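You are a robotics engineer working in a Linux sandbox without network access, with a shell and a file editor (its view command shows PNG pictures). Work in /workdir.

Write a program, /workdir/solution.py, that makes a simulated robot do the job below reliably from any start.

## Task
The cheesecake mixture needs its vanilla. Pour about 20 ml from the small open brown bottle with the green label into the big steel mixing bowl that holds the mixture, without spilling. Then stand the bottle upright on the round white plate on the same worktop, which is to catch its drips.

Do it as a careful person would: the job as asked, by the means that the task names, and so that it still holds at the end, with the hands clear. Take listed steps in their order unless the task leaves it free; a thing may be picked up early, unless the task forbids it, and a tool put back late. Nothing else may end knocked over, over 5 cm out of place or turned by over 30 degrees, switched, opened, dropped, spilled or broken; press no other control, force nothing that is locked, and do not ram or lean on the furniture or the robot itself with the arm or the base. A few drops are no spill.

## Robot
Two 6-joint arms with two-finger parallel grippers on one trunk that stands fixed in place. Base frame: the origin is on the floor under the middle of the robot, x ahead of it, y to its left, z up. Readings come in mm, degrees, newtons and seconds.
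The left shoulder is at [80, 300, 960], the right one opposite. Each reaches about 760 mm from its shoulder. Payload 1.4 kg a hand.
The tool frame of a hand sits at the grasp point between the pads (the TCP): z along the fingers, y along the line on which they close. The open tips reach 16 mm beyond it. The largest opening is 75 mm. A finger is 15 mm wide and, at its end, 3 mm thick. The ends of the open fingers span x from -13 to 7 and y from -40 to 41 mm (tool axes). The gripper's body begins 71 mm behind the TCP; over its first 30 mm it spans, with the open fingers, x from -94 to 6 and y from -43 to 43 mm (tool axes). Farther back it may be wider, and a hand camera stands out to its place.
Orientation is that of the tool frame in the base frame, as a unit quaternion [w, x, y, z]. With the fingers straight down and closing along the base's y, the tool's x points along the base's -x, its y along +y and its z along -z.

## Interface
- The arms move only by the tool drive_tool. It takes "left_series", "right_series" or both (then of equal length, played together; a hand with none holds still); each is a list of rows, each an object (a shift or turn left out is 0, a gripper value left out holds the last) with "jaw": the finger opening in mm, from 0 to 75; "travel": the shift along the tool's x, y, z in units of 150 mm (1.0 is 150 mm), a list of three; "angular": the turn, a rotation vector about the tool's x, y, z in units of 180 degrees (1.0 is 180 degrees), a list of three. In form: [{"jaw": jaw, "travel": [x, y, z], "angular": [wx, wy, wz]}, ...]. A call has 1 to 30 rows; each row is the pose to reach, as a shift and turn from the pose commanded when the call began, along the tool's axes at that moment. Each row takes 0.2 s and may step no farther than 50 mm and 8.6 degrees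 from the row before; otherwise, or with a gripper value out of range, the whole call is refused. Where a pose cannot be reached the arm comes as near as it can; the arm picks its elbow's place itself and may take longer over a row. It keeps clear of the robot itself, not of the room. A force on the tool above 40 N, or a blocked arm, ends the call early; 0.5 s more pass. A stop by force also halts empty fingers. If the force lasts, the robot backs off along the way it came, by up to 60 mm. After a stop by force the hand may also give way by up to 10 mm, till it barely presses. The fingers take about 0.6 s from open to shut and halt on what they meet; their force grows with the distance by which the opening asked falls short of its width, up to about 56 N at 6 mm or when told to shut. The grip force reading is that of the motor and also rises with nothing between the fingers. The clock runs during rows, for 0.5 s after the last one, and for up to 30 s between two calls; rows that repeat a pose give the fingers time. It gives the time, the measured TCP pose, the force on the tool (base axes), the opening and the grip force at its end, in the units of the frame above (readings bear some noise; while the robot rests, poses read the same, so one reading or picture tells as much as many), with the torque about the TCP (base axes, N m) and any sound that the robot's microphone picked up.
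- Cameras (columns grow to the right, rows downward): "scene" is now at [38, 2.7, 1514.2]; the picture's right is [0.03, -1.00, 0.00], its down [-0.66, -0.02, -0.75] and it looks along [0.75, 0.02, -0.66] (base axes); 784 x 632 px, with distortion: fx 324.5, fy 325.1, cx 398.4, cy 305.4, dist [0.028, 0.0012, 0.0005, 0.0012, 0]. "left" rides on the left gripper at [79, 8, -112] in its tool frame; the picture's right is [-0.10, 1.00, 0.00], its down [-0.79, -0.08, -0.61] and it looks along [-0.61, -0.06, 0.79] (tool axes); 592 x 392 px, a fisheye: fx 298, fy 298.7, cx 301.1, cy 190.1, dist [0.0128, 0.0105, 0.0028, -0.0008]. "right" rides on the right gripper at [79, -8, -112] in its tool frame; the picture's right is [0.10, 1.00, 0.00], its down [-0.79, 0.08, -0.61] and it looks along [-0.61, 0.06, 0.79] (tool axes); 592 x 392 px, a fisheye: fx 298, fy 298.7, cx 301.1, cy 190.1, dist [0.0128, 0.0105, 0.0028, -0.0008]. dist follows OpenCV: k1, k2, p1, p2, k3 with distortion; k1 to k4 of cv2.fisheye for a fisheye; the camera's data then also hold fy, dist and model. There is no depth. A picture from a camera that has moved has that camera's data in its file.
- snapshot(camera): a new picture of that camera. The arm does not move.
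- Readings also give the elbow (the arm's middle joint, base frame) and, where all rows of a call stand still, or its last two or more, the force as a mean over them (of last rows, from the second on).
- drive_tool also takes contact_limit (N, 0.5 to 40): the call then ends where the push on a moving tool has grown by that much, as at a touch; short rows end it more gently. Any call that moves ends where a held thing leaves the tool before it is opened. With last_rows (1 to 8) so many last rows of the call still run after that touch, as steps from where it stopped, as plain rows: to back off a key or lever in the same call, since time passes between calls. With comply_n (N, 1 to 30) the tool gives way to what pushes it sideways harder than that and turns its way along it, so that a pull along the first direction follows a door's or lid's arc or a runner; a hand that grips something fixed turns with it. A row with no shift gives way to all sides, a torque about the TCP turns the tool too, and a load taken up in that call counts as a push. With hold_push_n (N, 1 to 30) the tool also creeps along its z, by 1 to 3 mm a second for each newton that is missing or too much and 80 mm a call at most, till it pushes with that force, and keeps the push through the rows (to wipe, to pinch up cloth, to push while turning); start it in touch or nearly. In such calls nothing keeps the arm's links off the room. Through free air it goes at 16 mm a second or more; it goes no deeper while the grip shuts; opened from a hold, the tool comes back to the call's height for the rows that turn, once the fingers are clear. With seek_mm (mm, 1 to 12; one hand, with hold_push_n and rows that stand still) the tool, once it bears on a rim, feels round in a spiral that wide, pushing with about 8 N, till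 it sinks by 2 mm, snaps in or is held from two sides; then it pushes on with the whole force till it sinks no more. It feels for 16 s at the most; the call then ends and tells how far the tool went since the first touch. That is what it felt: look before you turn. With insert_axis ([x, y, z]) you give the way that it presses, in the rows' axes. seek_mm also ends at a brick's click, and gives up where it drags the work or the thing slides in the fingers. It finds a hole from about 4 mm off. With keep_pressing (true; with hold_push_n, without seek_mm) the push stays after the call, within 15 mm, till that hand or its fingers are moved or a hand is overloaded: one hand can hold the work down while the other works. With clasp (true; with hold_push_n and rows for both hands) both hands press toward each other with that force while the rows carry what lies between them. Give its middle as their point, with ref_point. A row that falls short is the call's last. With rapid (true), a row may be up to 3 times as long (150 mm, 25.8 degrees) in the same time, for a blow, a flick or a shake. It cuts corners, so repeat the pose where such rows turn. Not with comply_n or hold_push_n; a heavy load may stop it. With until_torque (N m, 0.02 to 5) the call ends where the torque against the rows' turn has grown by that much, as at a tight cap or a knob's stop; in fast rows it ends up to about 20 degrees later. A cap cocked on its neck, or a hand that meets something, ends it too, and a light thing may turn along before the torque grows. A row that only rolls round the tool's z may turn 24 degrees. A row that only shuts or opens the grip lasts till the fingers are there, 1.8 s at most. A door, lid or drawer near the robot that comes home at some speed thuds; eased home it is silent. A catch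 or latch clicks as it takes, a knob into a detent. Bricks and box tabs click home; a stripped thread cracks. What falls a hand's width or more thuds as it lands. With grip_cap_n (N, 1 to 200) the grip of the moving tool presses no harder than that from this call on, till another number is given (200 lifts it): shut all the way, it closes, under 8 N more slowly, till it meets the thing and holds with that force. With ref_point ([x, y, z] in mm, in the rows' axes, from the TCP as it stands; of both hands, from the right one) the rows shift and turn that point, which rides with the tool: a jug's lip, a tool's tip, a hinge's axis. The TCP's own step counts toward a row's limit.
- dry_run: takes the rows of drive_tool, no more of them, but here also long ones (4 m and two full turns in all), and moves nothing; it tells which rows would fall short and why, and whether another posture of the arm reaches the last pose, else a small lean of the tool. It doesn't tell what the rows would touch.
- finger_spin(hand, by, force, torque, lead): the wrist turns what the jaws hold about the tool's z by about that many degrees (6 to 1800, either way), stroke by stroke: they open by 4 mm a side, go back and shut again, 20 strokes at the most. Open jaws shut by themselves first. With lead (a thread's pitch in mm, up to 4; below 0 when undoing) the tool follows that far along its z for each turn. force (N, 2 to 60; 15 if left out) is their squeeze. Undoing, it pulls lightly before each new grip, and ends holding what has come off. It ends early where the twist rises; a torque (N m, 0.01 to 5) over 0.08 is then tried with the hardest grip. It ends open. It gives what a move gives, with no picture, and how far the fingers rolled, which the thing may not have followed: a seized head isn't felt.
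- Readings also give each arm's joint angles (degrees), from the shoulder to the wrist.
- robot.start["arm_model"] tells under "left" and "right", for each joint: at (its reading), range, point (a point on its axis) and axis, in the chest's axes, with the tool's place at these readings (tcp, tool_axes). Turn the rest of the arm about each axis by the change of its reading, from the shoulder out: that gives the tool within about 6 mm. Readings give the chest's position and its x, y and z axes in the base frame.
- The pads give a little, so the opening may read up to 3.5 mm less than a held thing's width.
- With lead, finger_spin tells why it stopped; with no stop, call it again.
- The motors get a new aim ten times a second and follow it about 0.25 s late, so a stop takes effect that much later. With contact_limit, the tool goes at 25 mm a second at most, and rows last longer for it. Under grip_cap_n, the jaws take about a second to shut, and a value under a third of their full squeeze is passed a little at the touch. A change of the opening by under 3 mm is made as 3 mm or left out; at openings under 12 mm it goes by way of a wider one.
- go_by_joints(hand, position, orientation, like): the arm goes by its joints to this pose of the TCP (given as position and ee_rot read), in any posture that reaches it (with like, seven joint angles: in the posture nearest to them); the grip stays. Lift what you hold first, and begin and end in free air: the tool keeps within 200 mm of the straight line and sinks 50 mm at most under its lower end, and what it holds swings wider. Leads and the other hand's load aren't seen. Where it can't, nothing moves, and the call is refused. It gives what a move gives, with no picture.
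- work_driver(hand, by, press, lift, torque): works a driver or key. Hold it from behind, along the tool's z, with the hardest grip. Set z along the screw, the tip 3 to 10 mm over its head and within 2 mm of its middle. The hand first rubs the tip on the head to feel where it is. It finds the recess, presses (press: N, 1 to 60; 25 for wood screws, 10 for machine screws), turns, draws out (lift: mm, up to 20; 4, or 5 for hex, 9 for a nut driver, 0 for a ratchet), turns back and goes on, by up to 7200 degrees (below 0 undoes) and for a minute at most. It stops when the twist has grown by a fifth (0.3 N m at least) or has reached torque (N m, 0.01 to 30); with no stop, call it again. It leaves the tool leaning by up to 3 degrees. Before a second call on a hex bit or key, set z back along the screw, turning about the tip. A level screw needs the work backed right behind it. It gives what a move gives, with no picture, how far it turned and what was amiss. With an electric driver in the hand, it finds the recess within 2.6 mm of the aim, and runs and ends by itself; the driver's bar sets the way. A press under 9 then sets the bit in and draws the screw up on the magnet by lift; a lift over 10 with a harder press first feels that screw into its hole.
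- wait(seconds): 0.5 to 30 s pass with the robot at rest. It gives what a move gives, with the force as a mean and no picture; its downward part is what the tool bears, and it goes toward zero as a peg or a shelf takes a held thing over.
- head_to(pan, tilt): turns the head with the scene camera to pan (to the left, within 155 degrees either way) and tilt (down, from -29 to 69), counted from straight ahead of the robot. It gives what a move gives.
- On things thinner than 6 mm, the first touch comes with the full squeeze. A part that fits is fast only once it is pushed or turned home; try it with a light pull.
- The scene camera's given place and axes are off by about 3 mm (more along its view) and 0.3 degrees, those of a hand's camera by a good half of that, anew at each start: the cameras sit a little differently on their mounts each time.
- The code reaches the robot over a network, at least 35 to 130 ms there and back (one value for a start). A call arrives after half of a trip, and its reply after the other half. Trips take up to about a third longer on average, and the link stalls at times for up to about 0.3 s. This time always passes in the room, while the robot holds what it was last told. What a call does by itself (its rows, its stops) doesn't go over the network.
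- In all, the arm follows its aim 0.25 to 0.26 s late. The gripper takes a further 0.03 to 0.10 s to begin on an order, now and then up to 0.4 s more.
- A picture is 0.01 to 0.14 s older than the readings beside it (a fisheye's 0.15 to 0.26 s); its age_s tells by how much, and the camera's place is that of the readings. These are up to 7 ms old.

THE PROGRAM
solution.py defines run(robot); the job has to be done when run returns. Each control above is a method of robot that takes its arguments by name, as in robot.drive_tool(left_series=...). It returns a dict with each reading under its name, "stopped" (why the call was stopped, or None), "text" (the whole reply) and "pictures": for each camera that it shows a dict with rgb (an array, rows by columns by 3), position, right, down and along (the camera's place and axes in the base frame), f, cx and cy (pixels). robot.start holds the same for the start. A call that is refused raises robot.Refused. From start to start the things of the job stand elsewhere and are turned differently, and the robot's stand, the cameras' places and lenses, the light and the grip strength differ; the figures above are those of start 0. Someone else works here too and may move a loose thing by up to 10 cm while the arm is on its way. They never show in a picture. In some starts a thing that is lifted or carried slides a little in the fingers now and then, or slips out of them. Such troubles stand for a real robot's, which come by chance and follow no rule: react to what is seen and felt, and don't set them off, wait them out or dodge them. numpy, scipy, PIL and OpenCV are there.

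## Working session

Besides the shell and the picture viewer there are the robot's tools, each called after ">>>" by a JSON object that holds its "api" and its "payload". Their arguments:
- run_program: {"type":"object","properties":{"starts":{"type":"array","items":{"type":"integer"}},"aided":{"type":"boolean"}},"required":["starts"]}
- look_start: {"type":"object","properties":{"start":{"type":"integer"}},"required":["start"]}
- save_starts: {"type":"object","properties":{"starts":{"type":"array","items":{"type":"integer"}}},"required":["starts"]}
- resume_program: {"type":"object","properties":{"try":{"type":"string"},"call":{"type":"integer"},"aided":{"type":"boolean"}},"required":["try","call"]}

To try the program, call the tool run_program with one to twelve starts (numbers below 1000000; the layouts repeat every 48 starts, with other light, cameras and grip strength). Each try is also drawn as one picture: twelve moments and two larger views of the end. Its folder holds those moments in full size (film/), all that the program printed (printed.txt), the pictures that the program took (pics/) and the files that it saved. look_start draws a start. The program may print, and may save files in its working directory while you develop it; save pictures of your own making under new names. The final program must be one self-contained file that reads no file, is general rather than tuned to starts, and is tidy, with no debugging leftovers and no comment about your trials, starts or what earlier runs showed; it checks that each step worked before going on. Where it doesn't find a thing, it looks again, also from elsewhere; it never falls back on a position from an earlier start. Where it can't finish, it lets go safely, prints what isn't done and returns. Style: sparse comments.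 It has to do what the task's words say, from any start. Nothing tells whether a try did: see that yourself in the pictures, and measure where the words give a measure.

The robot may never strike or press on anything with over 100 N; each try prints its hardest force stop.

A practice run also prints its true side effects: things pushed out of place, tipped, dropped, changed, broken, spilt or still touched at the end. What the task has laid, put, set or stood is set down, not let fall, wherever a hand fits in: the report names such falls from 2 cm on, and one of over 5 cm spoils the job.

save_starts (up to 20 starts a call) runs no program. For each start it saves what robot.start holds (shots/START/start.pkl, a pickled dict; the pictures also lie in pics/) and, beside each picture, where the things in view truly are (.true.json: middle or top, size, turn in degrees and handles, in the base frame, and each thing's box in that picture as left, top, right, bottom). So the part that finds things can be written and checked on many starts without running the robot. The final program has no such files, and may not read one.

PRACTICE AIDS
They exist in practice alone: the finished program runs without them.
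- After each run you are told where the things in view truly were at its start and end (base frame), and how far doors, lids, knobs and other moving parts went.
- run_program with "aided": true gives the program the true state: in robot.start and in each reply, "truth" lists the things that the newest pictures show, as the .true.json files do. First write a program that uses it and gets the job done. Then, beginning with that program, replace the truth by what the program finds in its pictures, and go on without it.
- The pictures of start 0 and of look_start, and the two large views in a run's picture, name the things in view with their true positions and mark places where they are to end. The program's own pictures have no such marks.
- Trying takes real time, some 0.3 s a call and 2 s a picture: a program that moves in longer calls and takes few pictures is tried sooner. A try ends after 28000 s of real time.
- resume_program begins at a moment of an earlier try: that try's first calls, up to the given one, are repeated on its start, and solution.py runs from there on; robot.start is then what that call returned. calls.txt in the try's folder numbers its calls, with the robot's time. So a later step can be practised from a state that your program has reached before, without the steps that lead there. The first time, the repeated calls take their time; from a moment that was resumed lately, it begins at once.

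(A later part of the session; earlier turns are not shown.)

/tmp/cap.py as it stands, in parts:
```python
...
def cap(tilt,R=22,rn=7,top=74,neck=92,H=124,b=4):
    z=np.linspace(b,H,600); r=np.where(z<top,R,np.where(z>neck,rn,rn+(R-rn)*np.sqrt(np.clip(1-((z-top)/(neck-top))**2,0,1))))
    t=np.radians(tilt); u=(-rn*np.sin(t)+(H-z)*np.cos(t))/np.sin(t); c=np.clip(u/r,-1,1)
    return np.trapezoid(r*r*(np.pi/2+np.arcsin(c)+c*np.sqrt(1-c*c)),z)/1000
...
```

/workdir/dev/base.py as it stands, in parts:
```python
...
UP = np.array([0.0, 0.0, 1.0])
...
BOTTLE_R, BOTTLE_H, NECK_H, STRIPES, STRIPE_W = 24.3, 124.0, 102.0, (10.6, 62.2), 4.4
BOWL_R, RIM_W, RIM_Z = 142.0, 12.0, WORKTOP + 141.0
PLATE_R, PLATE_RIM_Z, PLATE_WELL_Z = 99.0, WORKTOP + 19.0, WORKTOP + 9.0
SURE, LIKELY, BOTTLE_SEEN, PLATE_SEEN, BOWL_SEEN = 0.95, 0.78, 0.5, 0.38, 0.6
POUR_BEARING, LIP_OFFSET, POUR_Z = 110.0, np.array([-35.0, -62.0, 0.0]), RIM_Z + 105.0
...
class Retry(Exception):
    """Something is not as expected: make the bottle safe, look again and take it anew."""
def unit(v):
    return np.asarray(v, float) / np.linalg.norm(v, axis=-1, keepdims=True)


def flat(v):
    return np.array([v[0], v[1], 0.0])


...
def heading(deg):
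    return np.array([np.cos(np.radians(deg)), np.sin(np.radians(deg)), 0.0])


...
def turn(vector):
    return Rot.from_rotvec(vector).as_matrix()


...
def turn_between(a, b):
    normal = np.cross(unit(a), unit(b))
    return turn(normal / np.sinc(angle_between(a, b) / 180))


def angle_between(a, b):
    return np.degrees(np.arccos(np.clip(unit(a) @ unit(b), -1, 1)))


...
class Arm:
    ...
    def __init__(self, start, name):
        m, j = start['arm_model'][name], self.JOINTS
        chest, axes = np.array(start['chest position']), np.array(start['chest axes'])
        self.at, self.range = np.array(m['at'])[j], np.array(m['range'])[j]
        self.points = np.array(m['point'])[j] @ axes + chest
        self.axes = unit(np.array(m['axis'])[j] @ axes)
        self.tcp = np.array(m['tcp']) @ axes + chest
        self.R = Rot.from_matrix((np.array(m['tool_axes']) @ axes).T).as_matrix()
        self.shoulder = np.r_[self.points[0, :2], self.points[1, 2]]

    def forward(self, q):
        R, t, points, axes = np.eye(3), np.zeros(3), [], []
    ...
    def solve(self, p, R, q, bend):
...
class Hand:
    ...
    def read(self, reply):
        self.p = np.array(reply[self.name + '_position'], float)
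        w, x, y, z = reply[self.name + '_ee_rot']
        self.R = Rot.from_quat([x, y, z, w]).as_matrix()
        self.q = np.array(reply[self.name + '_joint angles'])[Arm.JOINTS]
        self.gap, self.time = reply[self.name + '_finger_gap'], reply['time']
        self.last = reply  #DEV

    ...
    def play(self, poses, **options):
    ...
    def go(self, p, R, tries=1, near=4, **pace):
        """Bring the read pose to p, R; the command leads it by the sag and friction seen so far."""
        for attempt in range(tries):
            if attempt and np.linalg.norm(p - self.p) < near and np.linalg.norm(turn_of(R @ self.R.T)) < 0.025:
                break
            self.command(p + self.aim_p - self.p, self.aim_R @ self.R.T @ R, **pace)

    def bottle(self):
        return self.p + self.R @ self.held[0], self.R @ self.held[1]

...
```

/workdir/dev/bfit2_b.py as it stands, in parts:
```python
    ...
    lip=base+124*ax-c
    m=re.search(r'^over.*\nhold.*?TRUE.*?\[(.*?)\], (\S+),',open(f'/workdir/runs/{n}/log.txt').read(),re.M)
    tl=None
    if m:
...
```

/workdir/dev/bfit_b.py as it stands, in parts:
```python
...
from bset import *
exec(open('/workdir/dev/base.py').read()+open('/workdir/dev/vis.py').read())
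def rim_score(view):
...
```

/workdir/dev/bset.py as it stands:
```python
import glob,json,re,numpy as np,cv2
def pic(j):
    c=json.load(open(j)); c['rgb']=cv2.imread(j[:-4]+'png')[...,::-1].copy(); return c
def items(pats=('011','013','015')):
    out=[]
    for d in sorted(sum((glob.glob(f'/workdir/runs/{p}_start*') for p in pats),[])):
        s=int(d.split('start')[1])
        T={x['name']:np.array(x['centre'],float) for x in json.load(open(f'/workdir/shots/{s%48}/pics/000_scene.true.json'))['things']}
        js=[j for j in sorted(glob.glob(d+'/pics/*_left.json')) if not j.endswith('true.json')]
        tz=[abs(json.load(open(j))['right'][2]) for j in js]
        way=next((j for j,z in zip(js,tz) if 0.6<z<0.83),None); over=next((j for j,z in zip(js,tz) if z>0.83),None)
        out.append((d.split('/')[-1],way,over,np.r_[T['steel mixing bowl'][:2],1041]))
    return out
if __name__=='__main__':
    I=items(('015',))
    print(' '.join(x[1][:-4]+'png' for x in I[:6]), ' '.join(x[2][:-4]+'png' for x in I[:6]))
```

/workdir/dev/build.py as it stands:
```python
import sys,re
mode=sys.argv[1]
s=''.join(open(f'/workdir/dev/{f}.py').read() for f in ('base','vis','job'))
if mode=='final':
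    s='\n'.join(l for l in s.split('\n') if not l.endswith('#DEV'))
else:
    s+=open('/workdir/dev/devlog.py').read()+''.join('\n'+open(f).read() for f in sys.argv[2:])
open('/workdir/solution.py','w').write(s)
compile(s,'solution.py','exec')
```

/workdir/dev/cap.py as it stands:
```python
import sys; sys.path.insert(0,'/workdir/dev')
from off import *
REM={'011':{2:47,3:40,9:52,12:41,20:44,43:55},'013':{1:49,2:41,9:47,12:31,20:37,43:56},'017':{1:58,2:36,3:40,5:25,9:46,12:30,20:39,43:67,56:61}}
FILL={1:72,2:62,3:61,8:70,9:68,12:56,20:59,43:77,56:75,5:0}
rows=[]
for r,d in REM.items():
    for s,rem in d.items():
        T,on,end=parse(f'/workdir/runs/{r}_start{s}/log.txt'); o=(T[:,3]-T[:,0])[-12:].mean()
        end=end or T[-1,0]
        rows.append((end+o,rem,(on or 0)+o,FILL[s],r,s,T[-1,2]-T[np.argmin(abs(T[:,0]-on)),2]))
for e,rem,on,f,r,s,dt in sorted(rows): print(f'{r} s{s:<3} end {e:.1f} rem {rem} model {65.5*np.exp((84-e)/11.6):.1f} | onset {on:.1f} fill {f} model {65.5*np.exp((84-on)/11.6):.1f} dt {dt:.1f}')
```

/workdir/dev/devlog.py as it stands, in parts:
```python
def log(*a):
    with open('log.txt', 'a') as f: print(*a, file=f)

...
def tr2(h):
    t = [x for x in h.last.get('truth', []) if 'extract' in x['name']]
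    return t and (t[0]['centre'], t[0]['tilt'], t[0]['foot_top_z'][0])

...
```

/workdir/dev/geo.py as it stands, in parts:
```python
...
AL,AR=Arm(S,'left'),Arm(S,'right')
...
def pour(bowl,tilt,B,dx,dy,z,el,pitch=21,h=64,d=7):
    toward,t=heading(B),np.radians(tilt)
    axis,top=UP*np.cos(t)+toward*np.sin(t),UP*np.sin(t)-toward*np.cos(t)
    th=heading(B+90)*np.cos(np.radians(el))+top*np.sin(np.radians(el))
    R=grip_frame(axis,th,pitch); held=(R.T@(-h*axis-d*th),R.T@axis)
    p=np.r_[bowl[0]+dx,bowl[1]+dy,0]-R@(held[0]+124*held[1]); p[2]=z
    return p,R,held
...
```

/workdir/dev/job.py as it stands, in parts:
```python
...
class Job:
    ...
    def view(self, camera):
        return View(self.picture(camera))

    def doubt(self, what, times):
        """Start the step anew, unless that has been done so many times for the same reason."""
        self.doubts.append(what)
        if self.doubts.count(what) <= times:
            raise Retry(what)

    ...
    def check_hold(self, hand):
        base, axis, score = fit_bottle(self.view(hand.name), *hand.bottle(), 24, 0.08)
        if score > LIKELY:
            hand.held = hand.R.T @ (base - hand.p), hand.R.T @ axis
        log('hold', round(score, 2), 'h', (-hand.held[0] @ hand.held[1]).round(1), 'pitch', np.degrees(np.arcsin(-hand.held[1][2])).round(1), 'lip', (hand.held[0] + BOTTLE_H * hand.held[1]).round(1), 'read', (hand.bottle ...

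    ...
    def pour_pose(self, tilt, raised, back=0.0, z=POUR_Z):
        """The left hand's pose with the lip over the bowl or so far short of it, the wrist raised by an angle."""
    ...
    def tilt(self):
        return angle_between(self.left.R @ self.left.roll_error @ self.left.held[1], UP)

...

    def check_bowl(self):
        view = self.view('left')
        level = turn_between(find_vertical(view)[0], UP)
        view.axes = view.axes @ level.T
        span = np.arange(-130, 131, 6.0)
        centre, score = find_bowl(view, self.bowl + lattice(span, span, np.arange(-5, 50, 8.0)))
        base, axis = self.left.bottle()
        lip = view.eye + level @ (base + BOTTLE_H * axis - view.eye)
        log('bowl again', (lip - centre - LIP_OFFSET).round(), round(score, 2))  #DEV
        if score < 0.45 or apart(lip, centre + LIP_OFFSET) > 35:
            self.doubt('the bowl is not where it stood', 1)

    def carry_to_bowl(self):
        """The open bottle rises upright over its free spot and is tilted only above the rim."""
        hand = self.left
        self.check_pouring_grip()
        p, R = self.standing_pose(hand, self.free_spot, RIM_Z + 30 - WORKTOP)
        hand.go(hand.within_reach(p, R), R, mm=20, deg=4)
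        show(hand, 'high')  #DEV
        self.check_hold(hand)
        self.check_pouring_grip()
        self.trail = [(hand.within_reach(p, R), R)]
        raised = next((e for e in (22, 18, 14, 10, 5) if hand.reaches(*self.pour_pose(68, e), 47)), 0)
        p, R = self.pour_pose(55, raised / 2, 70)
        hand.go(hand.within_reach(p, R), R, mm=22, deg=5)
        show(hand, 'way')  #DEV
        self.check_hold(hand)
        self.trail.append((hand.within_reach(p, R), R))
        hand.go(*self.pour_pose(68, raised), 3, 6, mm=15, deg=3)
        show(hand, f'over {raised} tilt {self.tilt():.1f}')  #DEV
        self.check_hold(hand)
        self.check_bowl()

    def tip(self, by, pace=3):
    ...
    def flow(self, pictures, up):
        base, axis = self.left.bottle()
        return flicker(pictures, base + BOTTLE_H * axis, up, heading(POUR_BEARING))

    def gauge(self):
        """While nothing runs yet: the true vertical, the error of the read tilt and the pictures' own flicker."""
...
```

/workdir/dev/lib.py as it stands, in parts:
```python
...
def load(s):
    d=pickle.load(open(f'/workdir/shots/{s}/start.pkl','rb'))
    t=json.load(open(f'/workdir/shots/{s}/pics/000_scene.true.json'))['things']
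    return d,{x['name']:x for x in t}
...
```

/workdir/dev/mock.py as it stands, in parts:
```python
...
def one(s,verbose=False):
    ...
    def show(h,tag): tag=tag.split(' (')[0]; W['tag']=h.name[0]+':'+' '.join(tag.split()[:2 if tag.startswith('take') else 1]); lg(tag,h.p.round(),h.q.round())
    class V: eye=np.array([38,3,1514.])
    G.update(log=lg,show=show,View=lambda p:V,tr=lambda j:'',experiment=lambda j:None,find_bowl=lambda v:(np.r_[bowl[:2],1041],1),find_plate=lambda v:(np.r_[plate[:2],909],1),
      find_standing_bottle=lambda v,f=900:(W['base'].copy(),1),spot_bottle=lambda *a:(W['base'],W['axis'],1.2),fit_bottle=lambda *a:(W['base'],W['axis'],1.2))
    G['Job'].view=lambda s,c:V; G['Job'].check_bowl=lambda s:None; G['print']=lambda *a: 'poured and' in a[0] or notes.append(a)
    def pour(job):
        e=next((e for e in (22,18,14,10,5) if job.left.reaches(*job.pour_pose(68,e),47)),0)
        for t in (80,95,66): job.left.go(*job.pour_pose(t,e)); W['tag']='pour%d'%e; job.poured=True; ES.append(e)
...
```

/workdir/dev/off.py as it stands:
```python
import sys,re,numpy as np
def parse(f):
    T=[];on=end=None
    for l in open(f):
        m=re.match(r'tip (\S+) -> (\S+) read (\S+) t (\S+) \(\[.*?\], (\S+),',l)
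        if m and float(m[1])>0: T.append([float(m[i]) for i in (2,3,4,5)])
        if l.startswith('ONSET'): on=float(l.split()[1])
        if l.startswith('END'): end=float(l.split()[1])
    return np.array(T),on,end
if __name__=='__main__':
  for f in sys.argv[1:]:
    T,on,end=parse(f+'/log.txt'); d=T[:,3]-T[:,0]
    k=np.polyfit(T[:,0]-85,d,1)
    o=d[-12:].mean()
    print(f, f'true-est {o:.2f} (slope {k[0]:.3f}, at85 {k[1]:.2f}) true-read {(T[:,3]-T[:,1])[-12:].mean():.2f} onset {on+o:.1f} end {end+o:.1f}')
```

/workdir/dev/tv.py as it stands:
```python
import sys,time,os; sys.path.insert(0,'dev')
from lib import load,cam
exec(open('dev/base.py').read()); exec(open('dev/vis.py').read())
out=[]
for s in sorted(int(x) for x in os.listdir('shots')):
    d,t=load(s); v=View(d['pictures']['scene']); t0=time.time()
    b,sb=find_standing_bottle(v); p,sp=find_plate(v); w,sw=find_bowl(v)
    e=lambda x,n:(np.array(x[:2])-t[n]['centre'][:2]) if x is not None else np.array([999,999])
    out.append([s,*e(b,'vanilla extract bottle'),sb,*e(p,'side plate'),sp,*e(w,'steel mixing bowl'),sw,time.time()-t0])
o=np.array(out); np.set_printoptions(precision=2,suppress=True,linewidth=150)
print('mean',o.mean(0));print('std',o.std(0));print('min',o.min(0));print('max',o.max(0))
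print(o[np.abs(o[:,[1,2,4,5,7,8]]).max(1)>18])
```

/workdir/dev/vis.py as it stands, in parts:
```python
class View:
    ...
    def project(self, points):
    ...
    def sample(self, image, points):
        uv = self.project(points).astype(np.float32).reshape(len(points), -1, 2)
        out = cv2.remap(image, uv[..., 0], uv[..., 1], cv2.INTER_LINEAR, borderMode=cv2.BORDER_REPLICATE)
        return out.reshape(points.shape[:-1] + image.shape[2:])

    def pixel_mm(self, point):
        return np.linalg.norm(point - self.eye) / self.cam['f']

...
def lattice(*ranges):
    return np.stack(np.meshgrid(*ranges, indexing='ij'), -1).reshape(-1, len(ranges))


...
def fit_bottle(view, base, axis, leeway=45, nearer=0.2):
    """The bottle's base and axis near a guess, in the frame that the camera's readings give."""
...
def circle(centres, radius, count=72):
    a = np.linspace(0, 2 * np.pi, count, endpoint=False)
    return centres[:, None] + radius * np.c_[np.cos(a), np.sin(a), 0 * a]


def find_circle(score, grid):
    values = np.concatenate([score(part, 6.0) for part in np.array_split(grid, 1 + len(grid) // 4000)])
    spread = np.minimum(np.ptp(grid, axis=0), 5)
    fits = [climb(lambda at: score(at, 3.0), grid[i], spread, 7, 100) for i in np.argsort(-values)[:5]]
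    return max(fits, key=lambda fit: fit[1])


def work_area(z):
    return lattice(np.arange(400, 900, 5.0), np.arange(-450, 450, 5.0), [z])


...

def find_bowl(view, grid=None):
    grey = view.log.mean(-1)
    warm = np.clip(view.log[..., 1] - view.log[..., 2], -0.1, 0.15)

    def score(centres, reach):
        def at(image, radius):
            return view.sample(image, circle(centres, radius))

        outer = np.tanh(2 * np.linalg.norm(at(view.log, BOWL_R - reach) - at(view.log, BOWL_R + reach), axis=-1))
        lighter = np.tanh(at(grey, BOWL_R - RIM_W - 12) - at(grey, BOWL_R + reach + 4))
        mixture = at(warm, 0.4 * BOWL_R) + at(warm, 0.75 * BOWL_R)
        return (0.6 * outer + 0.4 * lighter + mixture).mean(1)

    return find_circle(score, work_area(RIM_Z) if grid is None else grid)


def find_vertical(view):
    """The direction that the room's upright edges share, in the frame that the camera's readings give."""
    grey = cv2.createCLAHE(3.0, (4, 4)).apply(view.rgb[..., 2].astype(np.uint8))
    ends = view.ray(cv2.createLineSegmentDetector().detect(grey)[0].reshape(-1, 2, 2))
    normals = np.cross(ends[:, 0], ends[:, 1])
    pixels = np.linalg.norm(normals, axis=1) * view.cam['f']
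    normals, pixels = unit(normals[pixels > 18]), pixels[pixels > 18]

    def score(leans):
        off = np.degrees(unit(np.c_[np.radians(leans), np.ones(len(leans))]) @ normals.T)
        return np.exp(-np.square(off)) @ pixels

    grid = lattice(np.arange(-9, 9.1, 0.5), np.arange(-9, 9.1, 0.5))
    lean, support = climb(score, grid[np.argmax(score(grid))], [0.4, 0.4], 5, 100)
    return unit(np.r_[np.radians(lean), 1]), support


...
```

View /workdir/dev/z.png

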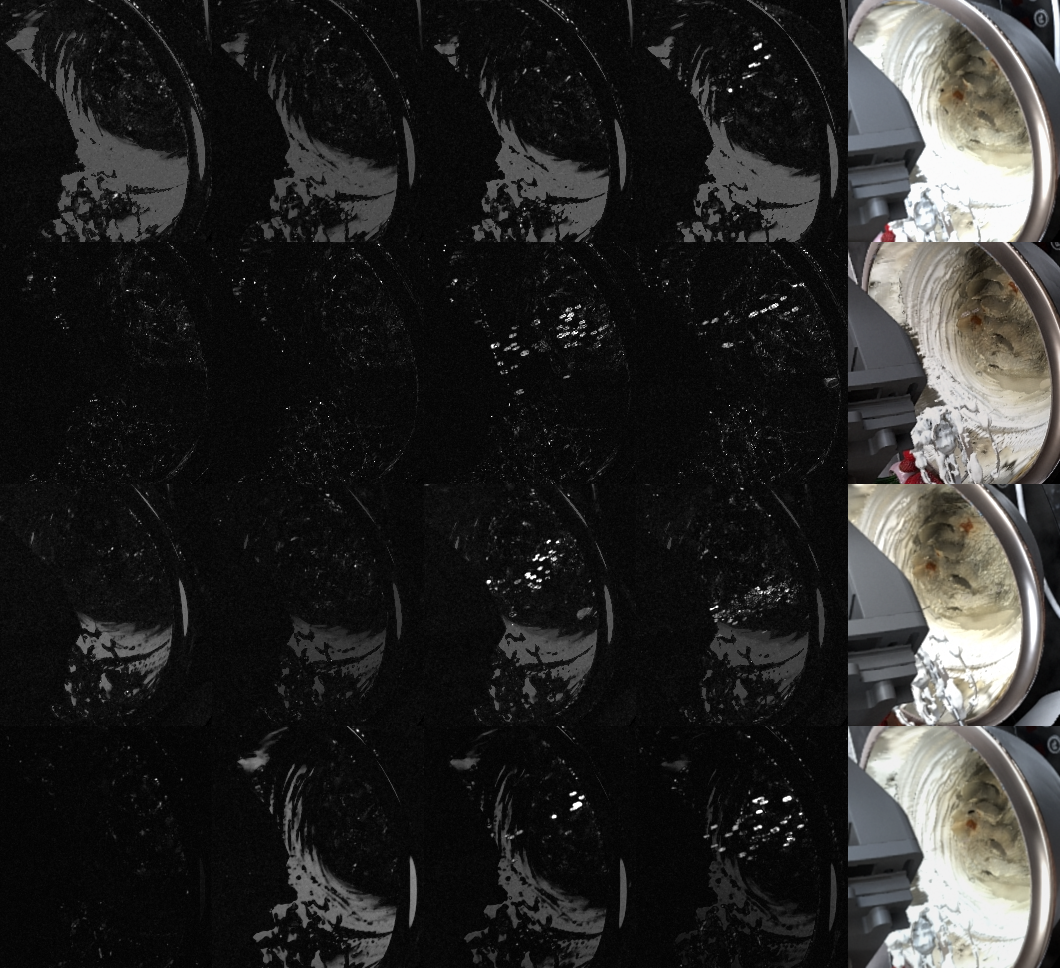

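```bash
cd /workdir && cat > dev/onset_view.py <<'E'
import sys,glob,json,numpy as np,cv2
sys.path.insert(0,'/workdir/dev')
from off import parse
def groups_of(d):
    js=[j for j in sorted(glob.glob(d+'/pics/*_left.json')) if not j.endswith('true.json')]
    n=[int(j.split('/')[-1][:3]) for j in js]
    groups=[[js[0]]]
    for a,b,j in zip(n,n[1:],js[1:]):
        if b==a+1: groups[-1].append(j)
        else: groups.append([j])
    return [g for g in groups if len(g)>=4]
def steps(d):
    T,on,end=parse(d+'/log.txt'); o=(T[:,3]-T[:,0])[-12:].mean()
    L=open(d+'/log.txt').read().split('ONSET')[0].split('\n')
    tl=[float(l.split()[3])+o for l in L if l.startswith('tip')]
    G=groups_of(d); k=min(len(G),len(tl))
    return list(zip(tl[-k:],G[-k:]))
if __name__=='__main__':
  rows=[]
  for d in sys.argv[1:]:
    row=[]
    for t,g in steps(d)[-6:]:
        F=np.array([cv2.imread(j[:-4]+'png') for j in g[-5:]],np.float32); 
        m=np.median(F,0); lit=((m>40)&(m<210)).all(-1); gn=F[:,lit].sum(1)/m[lit].sum(0); F=np.minimum(F/gn[:,None,None],250/gn.max(0))
        m=np.median(F,0); dv=np.abs(F-m).max(0).mean(-1)
        im=np.ascontiguousarray(np.clip(dv*5,0,255)[170:370,400:592,None].repeat(3,2).astype(np.uint8))
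        cv2.putText(im,f'{d[-11:]} {t:.1f}',(3,14),0,0.45,(0,255,255),1); row.append(im)
    rows.append(np.hstack(row))
  cv2.imwrite('/workdir/dev/z.png',np.vstack(rows))
E
python3 dev/onset_view.py runs/01{3,5,7}_start43 runs/01{3,7}_start1
```

```text
(no output)
```

View /workdir/dev/z.png

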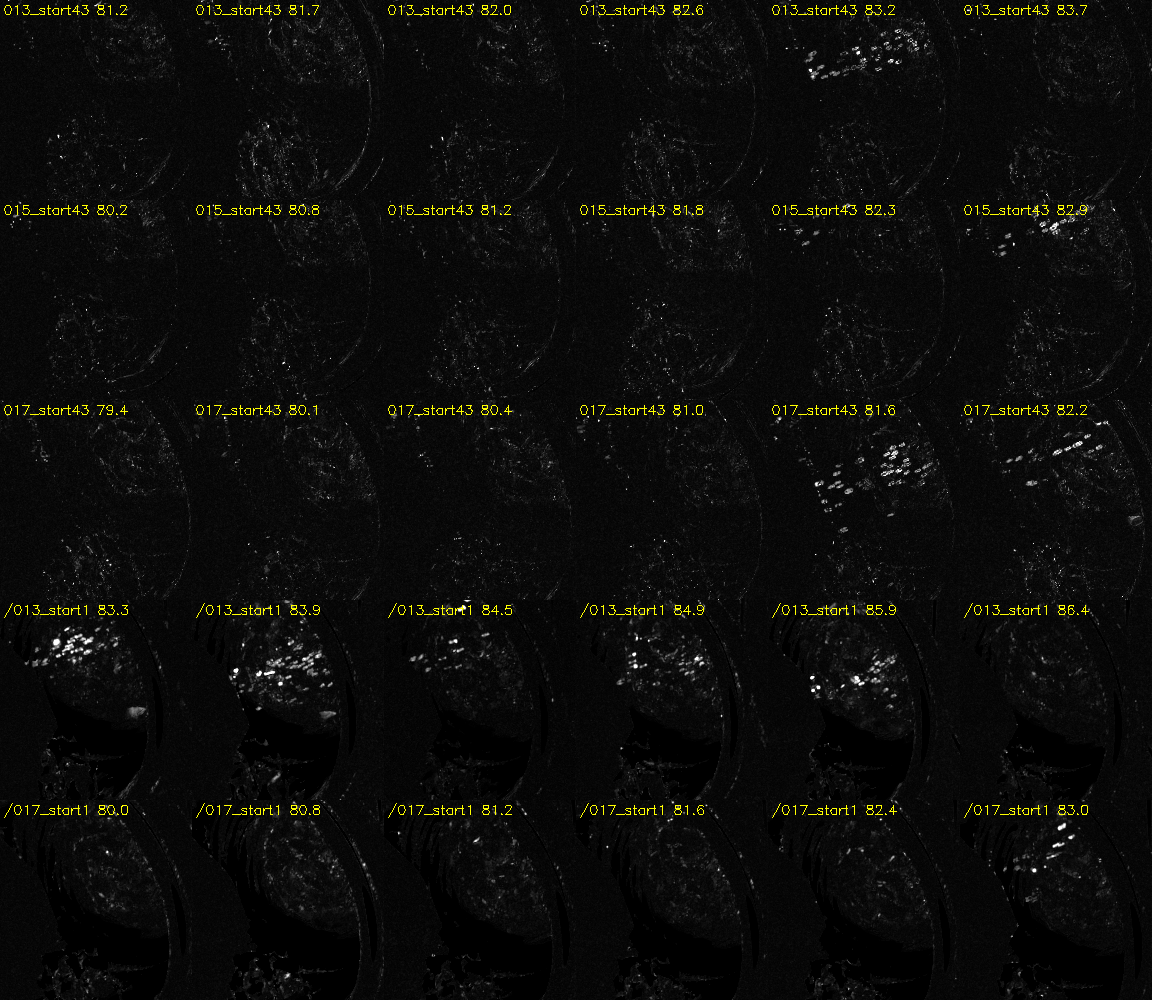

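```bash
cd /workdir
cat > dev/bfit3.py <<'E'
import sys,time; sys.path.insert(0,'/workdir/dev')
from bset import *
exec(open('/workdir/dev/base.py').read()+open('/workdir/dev/vis.py').read())
def variant(view,wo,wi,wl,fine,inset):
    grey = view.log.mean(-1)
    warm = np.clip(view.log[..., 1] - view.log[..., 2], -0.1, 0.15)
    def score(c, reach):
        reach=reach if reach>4 else fine
        at=lambda image, radius: view.sample(image, circle(c,radius))
        edge=lambda r: np.tanh(2 * np.linalg.norm(at(view.log, r - reach) - at(view.log, r + reach), axis=-1))
        lighter = np.tanh(at(grey, BOWL_R - RIM_W - 12) - at(grey, BOWL_R + reach + 4))
        mixture = at(warm, 0.4 * BOWL_R) + at(warm, 0.75 * BOWL_R)
        return (wo * edge(BOWL_R) + wi*edge(BOWL_R-inset) + wl * lighter + mixture).mean(1)
    return score
V=[(0.6,0,0.4,3,12),(0.4,0.3,0.3,2,12),(0.4,0.4,0.2,1.5,12),(0.4,0.4,0.2,2,10)]
ims=[];E=[]
for n,way,over,b in items(('013','015','017')):
    if over is None: continue
    v=View(pic(over)); v.axes=v.axes@turn_between(find_vertical(v)[0],UP).T
    C=np.array([[-0.10,1.0,0],[-0.79,-0.08,-0.61],[-0.61,-0.06,0.79]])
    R=Rot.from_matrix(v.axes.T@C).as_matrix(); p=v.eye-R@[79,8,-112]
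    ax=R@[-np.cos(.43),0,-np.sin(.43)]; base,ax,sc=fit_bottle(v,p-62*ax+7*R[:,2],ax,24,0.1)
    m=re.search(r'^over.*\nhold.*?TRUE.*?\[(.*?)\], (\S+),',open(f'/workdir/runs/{n}/log.txt').read(),re.M)
    tl=np.array(eval(m[1]))-b
    span = np.arange(-130, 131, 6.0); r=n; e=[]
    for k,w in enumerate(V):
        c,s=find_circle(variant(v,*w),b+lattice(span,span,np.arange(-5,50,8.)))
        d=base+62*ax-c-tl; r+=f'  {d.round()} {s:.2f}'; e.append(d)
        if n=='017_start43':
            im=v.cam['rgb'][...,::-1].copy()
            for u in v.project(circle(c[None],BOWL_R)[0]): cv2.circle(im,tuple(np.clip(u,-999,999).astype(int).tolist()),2,(0,0,255),-1)
            ims.append(im[:,300:])
    E.append(e)
    if np.abs(e)[:,:2].max()>17: print(r, 'true lip',(tl+62*(np.cos(1.19)*UP+np.sin(1.19)*heading(110))-LIP_OFFSET).round())
E=np.array(E); print(E.mean(0).round(1),E.std(0).round(1))
cv2.imwrite('/workdir/dev/z.png',np.hstack(ims))
E
python3 dev/bfit3.py; python3 -c "
import pickle;d=pickle.load(open('shots/0/start.pkl','rb'));print(d['arm_model']['left']['range'])"
```

```text
013_start12  [-18.  -3.  11.] 0.57  [-4. -1.  4.] 0.51  [-0. -0.  0.] 0.51  [-5. -1.  3.] 0.54 true lip [ -4.  -1. 129.]
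015_start56  [-7. 18. 16.] 0.73  [-5. 10. 17.] 0.67  [-6.  9. 18.] 0.61  [-14.   1.  18.] 0.66 true lip [ -3.  -3. 128.]
015_start7  [ 7. 26. -3.] 0.67  [-1. 13. -0.] 0.61  [-1.  1. -1.] 0.57  [-0. 13. -0.] 0.62 true lip [ -8.  -4. 119.]
015_start8  [-4. 23.  7.] 0.72  [-4. 19. 14.] 0.64  [-10.  13.   7.] 0.61  [-13.   8.   9.] 0.64 true lip [ -4.  -3. 130.]
017_start1  [ 45. -42. -14.] 0.49  [ 40. -47. -14.] 0.43  [ 40. -48. -14.] 0.40  [ 43. -30. -17.] 0.45 true lip [ 11. -15. 131.]
017_start43  [41. 25. -2.] 0.65  [41. 26. -3.] 0.59  [35. 22. -8.] 0.56  [44. 23. -5.] 0.59 true lip [ 12.  -6. 137.]
017_start56  [-5.  2.  4.] 0.68  [-3. 25. -5.] 0.62  [-5.  2.  1.] 0.58  [-8. 11. -4.] 0.65 true lip [ -1.  -2. 135.]
017_start9  [-6. -0. -0.] 0.62  [-5. -0. -1.] 0.56  [46. 20. -6.] 0.50  [-12.   8.   8.] 0.55 true lip [ -7.  -9. 131.]
[[-0.2  2.9  5.4]
 [ 2.5  3.6  2.5]
 [ 3.7  1.9  1. ]
 [ 0.1  3.5  2.8]] [[14.5 12.9  7.3]
 [12.  13.4  6.5]
 [14.5 12.3  6.5]
 [14.   9.7  7.8]]
[[-148.0, 173.0], [-88.0, 118.0], [0.0, 0.0], [2.0, 175.0], [-88.0, 88.0], [2.0, 178.0], [-118.0, 118.0]]
```

View /workdir/dev/z.png

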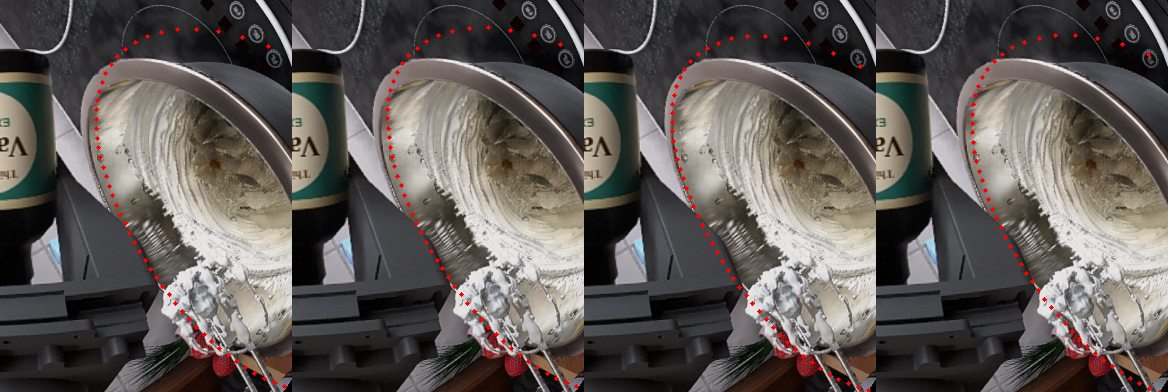

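```bash
cd /workdir && python3 - <<'E'
s=open('dev/bfit3.py').read()
a=s.index('def variant'); e=s.index('ims=[]')
s=s[:a]+'''def variant(view,k,wt,wm,inset,fine):
    warm = np.clip(view.log[..., 1] - view.log[..., 2], -0.1, 0.15)
    G={}
    for reach,sig in ((6.0,4.0),(3.0,fine)):
        g=cv2.GaussianBlur(view.log.mean(-1),(0,0),sig)
        G[reach]=np.pad((np.dstack(np.gradient(g)[::-1])*sig)[1:-1,1:-1],((1,1),(1,1),(0,0)))
    def score(c, reach):
        tot=0
        for r in (BOWL_R,BOWL_R-inset):
            P=circle(c,r); uv=view.project(P); t=unit(np.roll(uv,1,1)-np.roll(uv,-1,1)); g=view.sample(G[reach],P)
            along=np.abs((g*t).sum(-1)); across=np.abs(g[...,0]*t[...,1]-g[...,1]*t[...,0])
            tot=tot+np.tanh(k*np.maximum(across-wt*along,0)).mean(1)/2
        return tot+wm*view.sample(warm,circle(c,0.6*BOWL_R)).mean(1)
    return score
V=[(12,3,0,12,1.5),(25,4,0,12,1.5),(12,5,0,11,2.0),(12,3,0.5,12,1.2)]
'''+s[e:]
s=s.replace(">17: print",">14: print").replace("e.append(d)","e.append(np.r_[d,s*100])").replace("print(E.mean(0).round(1),E.std(0).round(1))","print(E.mean(0).round(1),E.std(0).round(1),E[...,3].min(0))")
open('dev/bfit4.py','w').write(s)
E
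python3 dev/bfit4.py
cat > dev/q7.py <<'E'
__name__='x'
exec(open('/workdir/dev/geo.py').read())
for bowl in [(649,231),(649,302),(685,266),(720,231),(720,302)]:
    for el in (22,18,14,10,5):
        p,R,held=pour(bowl,68,110,-35,-62,1146,el,26,52,7)
        if AL.solve(p,R,AL.at,47) is not None: break
    out=[]
    for t in (68,77,84,95):
        p,R,held=pour(bowl,t,110,-35,-62,1146,el,26,52,7); q=AL.solve(p,R,np.array([16,28,57,34,102,89.]),20); out.append(q.round() if q is not None else None)
    print(bowl,el,*out, 'gain',(R[:,2]@heading(200)).round(2))
E
python3 dev/q7.py
```

```text
017_start1  [-153.  -81.   -6.] 0.38  [ -6. -65.   0.] 0.47  [-149.  -86.   -7.] 0.33  [-153.  -82.   -6.] 0.36 true lip [ 11. -15. 131.]
[[-7.7 -2.8  1.1 41. ]
 [-1.6 -2.9  2.  45.2]
 [-7.8 -4.2  2.3 35.2]
 [-7.7 -2.9  0.9 41.8]] [[30.5 16.5  3.5  3.7]
 [ 3.4 13.1  3.2  3.9]
 [29.6 17.4  4.7  3.6]
 [30.5 16.6  3.2  3.9]] [34.33194365 39.08321221 29.65399585 34.60512198]
(649, 231) 22 [ 20.  31.  54.  36. 109.  89.] [ 19.  26.  65.  25. 105.  94.] [ 19.  24.  72.  17. 102.  99.] [ 18.  22.  82.   4.  98. 107.] gain -0.83
(649, 302) 22 [ 11.  25.  63.  31. 101.  84.] [10. 22. 72. 22. 97. 91.] [10. 20. 78. 15. 94. 96.] [  8.  18.  87.   2.  89. 104.] gain -0.83
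(685, 266) 18 [ 15.  35.  51.  30. 104.  83.] [ 14.  31.  61.  20. 100.  90.] [13. 29. 68. 12. 97. 95.] [ 12.  27.  77.  -0.  94. 104.] gain -0.85
(720, 231) 5 [ 17.  40.  52.  13. 104.  75.] [ 16.  38.  60.   3. 102.  82.] [ 16.  37.  66.  -5. 101.  88.] [ 16.  36.  72. -16. 100.  97.] gain -0.9
(720, 302) 10 [ 9. 37. 52. 19. 97. 76.] [ 9. 35. 61.  9. 95. 84.] [ 8. 34. 67.  1. 93. 90.] [  8.  33.  74. -10.  91.  99.] gain -0.89
```

```bash
cd /workdir && python3 - <<'E'
v=open('dev/vis.py').read()
a=v.index('def find_bowl'); e=v.index('def find_vertical')
v=v[:a]+'''def find_bowl(view, grid=None):
    """The centre of the rim: the picture's edges run along both of its circles, and the mixture lies within."""
    grid = work_area(RIM_Z) if grid is None else grid
    warm = np.clip(view.log[..., 1] - view.log[..., 2], -0.1, 0.15)
    slopes = {}
    for reach, mm in ((6.0, 3.0), (3.0, 1.1)):
        blur = max(0.7, mm / view.pixel_mm(grid.mean(0)))
        dy, dx = np.gradient(cv2.GaussianBlur(view.log.mean(-1), (0, 0), blur)[1:-1, 1:-1] * blur)
        slopes[reach] = np.pad(np.dstack([dx, dy]), ((1, 1), (1, 1), (0, 0)))

    def score(centres, reach):
        total = view.sample(warm, circle(centres, 0.6 * BOWL_R))
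        for ring in (circle(centres, BOWL_R), circle(centres, BOWL_R - RIM_W)):
            uv, slope = view.project(ring), view.sample(slopes[reach], ring)
            way = unit(np.roll(uv, 1, 1) - np.roll(uv, -1, 1))
            along, across = (slope * way).sum(-1), (slope * way[..., ::-1]) @ [1, -1]
            total = total + np.tanh(25 * np.maximum(np.abs(across) - 4 * np.abs(along), 0)) / 2
        return total.mean(1)

    return find_circle(score, grid)


'''+v[e:]
open('dev/vis.py','w').write(v)
s=open('dev/bset.py').read()
s=s.replace("over=next((j for j,z in zip(js,tz) if z>0.83),None)","over=next((j for j,z in zip(js,tz) if z>0.83 and (s!=1 or z>0.92)),None)")
open('dev/bset.py','w').write(s)
s=open('dev/bfit4.py').read()
s=s.replace("find_circle(variant(v,*w),b+","find_bowl(v,b+").replace("enumerate(V)","enumerate(V[:1])")
open('dev/bfit5.py','w').write(s)
E
python3 dev/bfit5.py; python3 dev/tv.py; python3 - <<'E'
import sys,glob; sys.path.insert(0,'/workdir/dev')
from bset import *
exec(open('/workdir/dev/base.py').read()+open('/workdir/dev/vis.py').read())
for d in sorted(glob.glob('/workdir/runs/015_start*')):
    js=[j for j in sorted(glob.glob(d+'/pics/*_scene.json'))]
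    print(d[-11:],[(tuple(c[:2].round().astype(int).tolist()),round(s,2)) for c,s in (find_bowl(View(pic(j))) for j in js[1:6])])
E
```

```text
[[-1.3  0.1  2.  49.1]] [[3.7 2.3 3.  4.4]] [41.81545356]
mean [30.64  1.76  1.09  0.8   2.08  1.    0.68  1.01  0.25  0.64  0.88]
std [23.52  3.95  2.72  0.1   4.43  2.75  0.06  5.24  3.49  0.04  0.07]
min [  0.    -7.18  -5.18   0.6   -6.94  -4.68   0.5  -10.04  -5.55   0.57   0.7 ]
max [99.   10.44 10.04  1.07 11.78  8.88  0.8  17.31  8.98  0.73  1.04]
[]
015_start31 [((681, 270), np.float64(0.62)), ((663, 159), np.float64(0.23)), ((688, 273), np.float64(0.47)), ((688, 272), np.float64(0.62)), ((684, 270), np.float64(0.62))]
/015_start4 [((685, 268), np.float64(0.68)), ((685, 268), np.float64(0.68)), ((685, 270), np.float64(0.28)), ((696, 273), np.float64(0.61)), ((685, 268), np.float64(0.68))]
015_start43 [((688, 271), np.float64(0.69)), ((687, 270), np.float64(0.37)), ((694, 274), np.float64(0.51)), ((687, 270), np.float64(0.68)), ((687, 270), np.float64(0.68))]
/015_start5 [((648, 235), np.float64(0.72)), ((658, 223), np.float64(0.4)), ((648, 235), np.float64(0.73)), ((650, 234), np.float64(0.73)), ((649, 234), np.float64(0.71))]
015_start56 [((645, 232), np.float64(0.68)), ((515, 438), np.float64(0.23)), ((648, 234), np.float64(0.64)), ((642, 234), np.float64(0.69)), ((646, 233), np.float64(0.69))]
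/015_start6 [((649, 297), np.float64(0.67)), ((519, 417), np.float64(0.22)), ((649, 297), np.float64(0.67)), ((649, 297), np.float64(0.65))]
/015_start7 [((688, 269), np.float64(0.71)), ((499, -180), np.float64(0.22)), ((688, 268), np.float64(0.6)), ((689, 268), np.float64(0.7)), ((688, 269), np.float64(0.72))]
/015_start8 [((650, 229), np.float64(0.71)), ((646, 228), np.float64(0.71)), ((646, 227), np.float64(0.29)), ((650, 228), np.float64(0.72)), ((646, 228), np.float64(0.71))]
```

```bash
cd /workdir && python3 - <<'E'
b=open('dev/base.py').read()
b=b.replace("0.95, 0.78, 0.5, 0.38, 0.6","0.95, 0.78, 0.53, 0.38, 0.35")
b=b.replace("        self.shoulder = np.r_[self.points[0, :2], self.points[1, 2]]\n","        self.shoulder = np.r_[self.points[0, :2], self.points[1, 2]]\n        self.wrist = self.R.T @ (self.points[-1] - self.tcp)\n")
open('dev/base.py','w').write(b)
j=open('dev/job.py').read()
a=j.index("    def check_bowl"); e=j.index("    def carry_to_bowl")
j=j[:a]+'''    def bowl_shift(self):
        """How far the bowl lies from its place under the lip, as the left hand's camera sees both."""
        view = self.view('left')
        level = turn_between(find_vertical(view)[0], UP)
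        view.axes = view.axes @ level.T
        span = np.arange(-130, 131, 6.0)
        centre, score = find_bowl(view, self.bowl + lattice(span, span, np.arange(-5, 50, 8.0)))
        base, axis = self.left.bottle()
        lip = view.eye + level @ (base + BOTTLE_H * axis - view.eye)
        log('bowl again', (lip - centre - LIP_OFFSET).round(), round(score, 2))  #DEV
        if score < BOWL_SEEN:
            self.doubt('the bowl is not seen under the bottle', 1)
            return np.zeros(3)
        return flat(centre + LIP_OFFSET - lip)

'''+j[e:]
j=j.replace('''        hand.go(*self.pour_pose(68, raised), 3, 6, mm=15, deg=3)
        show(hand, f'over {raised} tilt {self.tilt():.1f}')  #DEV
        self.check_hold(hand)
        self.check_bowl()
''','''        for _ in range(3):
            hand.go(*self.pour_pose(68, raised), 3, 6, mm=15, deg=3)
            show(hand, f'over {raised} tilt {self.tilt():.1f}')  #DEV
            self.check_hold(hand)
            shift = self.bowl_shift()
            if np.linalg.norm(shift) < 25:
                return
            self.bowl = self.bowl + shift
        raise Retry('the lip could not be brought over the bowl')
''')
open('dev/job.py','w').write(j)
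m=open('dev/mock.py').read()
m=m.replace("G['Job'].check_bowl=lambda s:None","G['Job'].bowl_shift=lambda s:np.zeros(3)")
open('dev/mock.py','w').write(m)
E
cat > dev/x_wrist.py <<'E'
def wtip(self, by, rows=1):
    hand = self.left
    pivot, z = hand.aim_p + hand.aim_R @ hand.arm.wrist, hand.aim_R[:, 2]
    Q = turn(z * np.radians(by) / (z @ heading(POUR_BEARING + 90)))
    hand.play([(pivot + Q @ (hand.aim_p - pivot), Q @ hand.aim_R)] * rows)
    log(f'tip {by:.2f} -> {self.tilt():.2f} read {angle_between(hand.bottle()[1], UP):.2f} t {hand.time}', tr2(hand), hand.q)

def pour(self):
    up, error, calm = self.gauge()
    n = 0
    while n < 7 and self.tilt() + error < 92:
        wtip(self, 1.0 if self.tilt() + error < 79 else 0.4)
        replies = [self.robot.snapshot(camera='left') for _ in range(11)]
        pics = [r['pictures']['left'] for r in replies]
        self.left.read(replies[-1])
        f = [self.flow(p, up) for p in (pics[:5], pics[3:8], pics[6:])]
        r = [round(i / max(2.2 * calm, 2.4 + 2 * o), 2) for i, o in f]
        log('  flow', *r, 'tilt', round(self.tilt(), 2), 'move', [round(float(np.linalg.norm(np.subtract(p['position'], pics[-1]['position']))), 1) for p in pics[:6]], self.left.time)
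        n += n > 0 or max(r[1:]) > 1.3
    log('ONSET 0')
    raise Stop
Job.pour = pour
E
python3 dev/build.py dev dev/x_wrist.py
```

```text
(no output)
```

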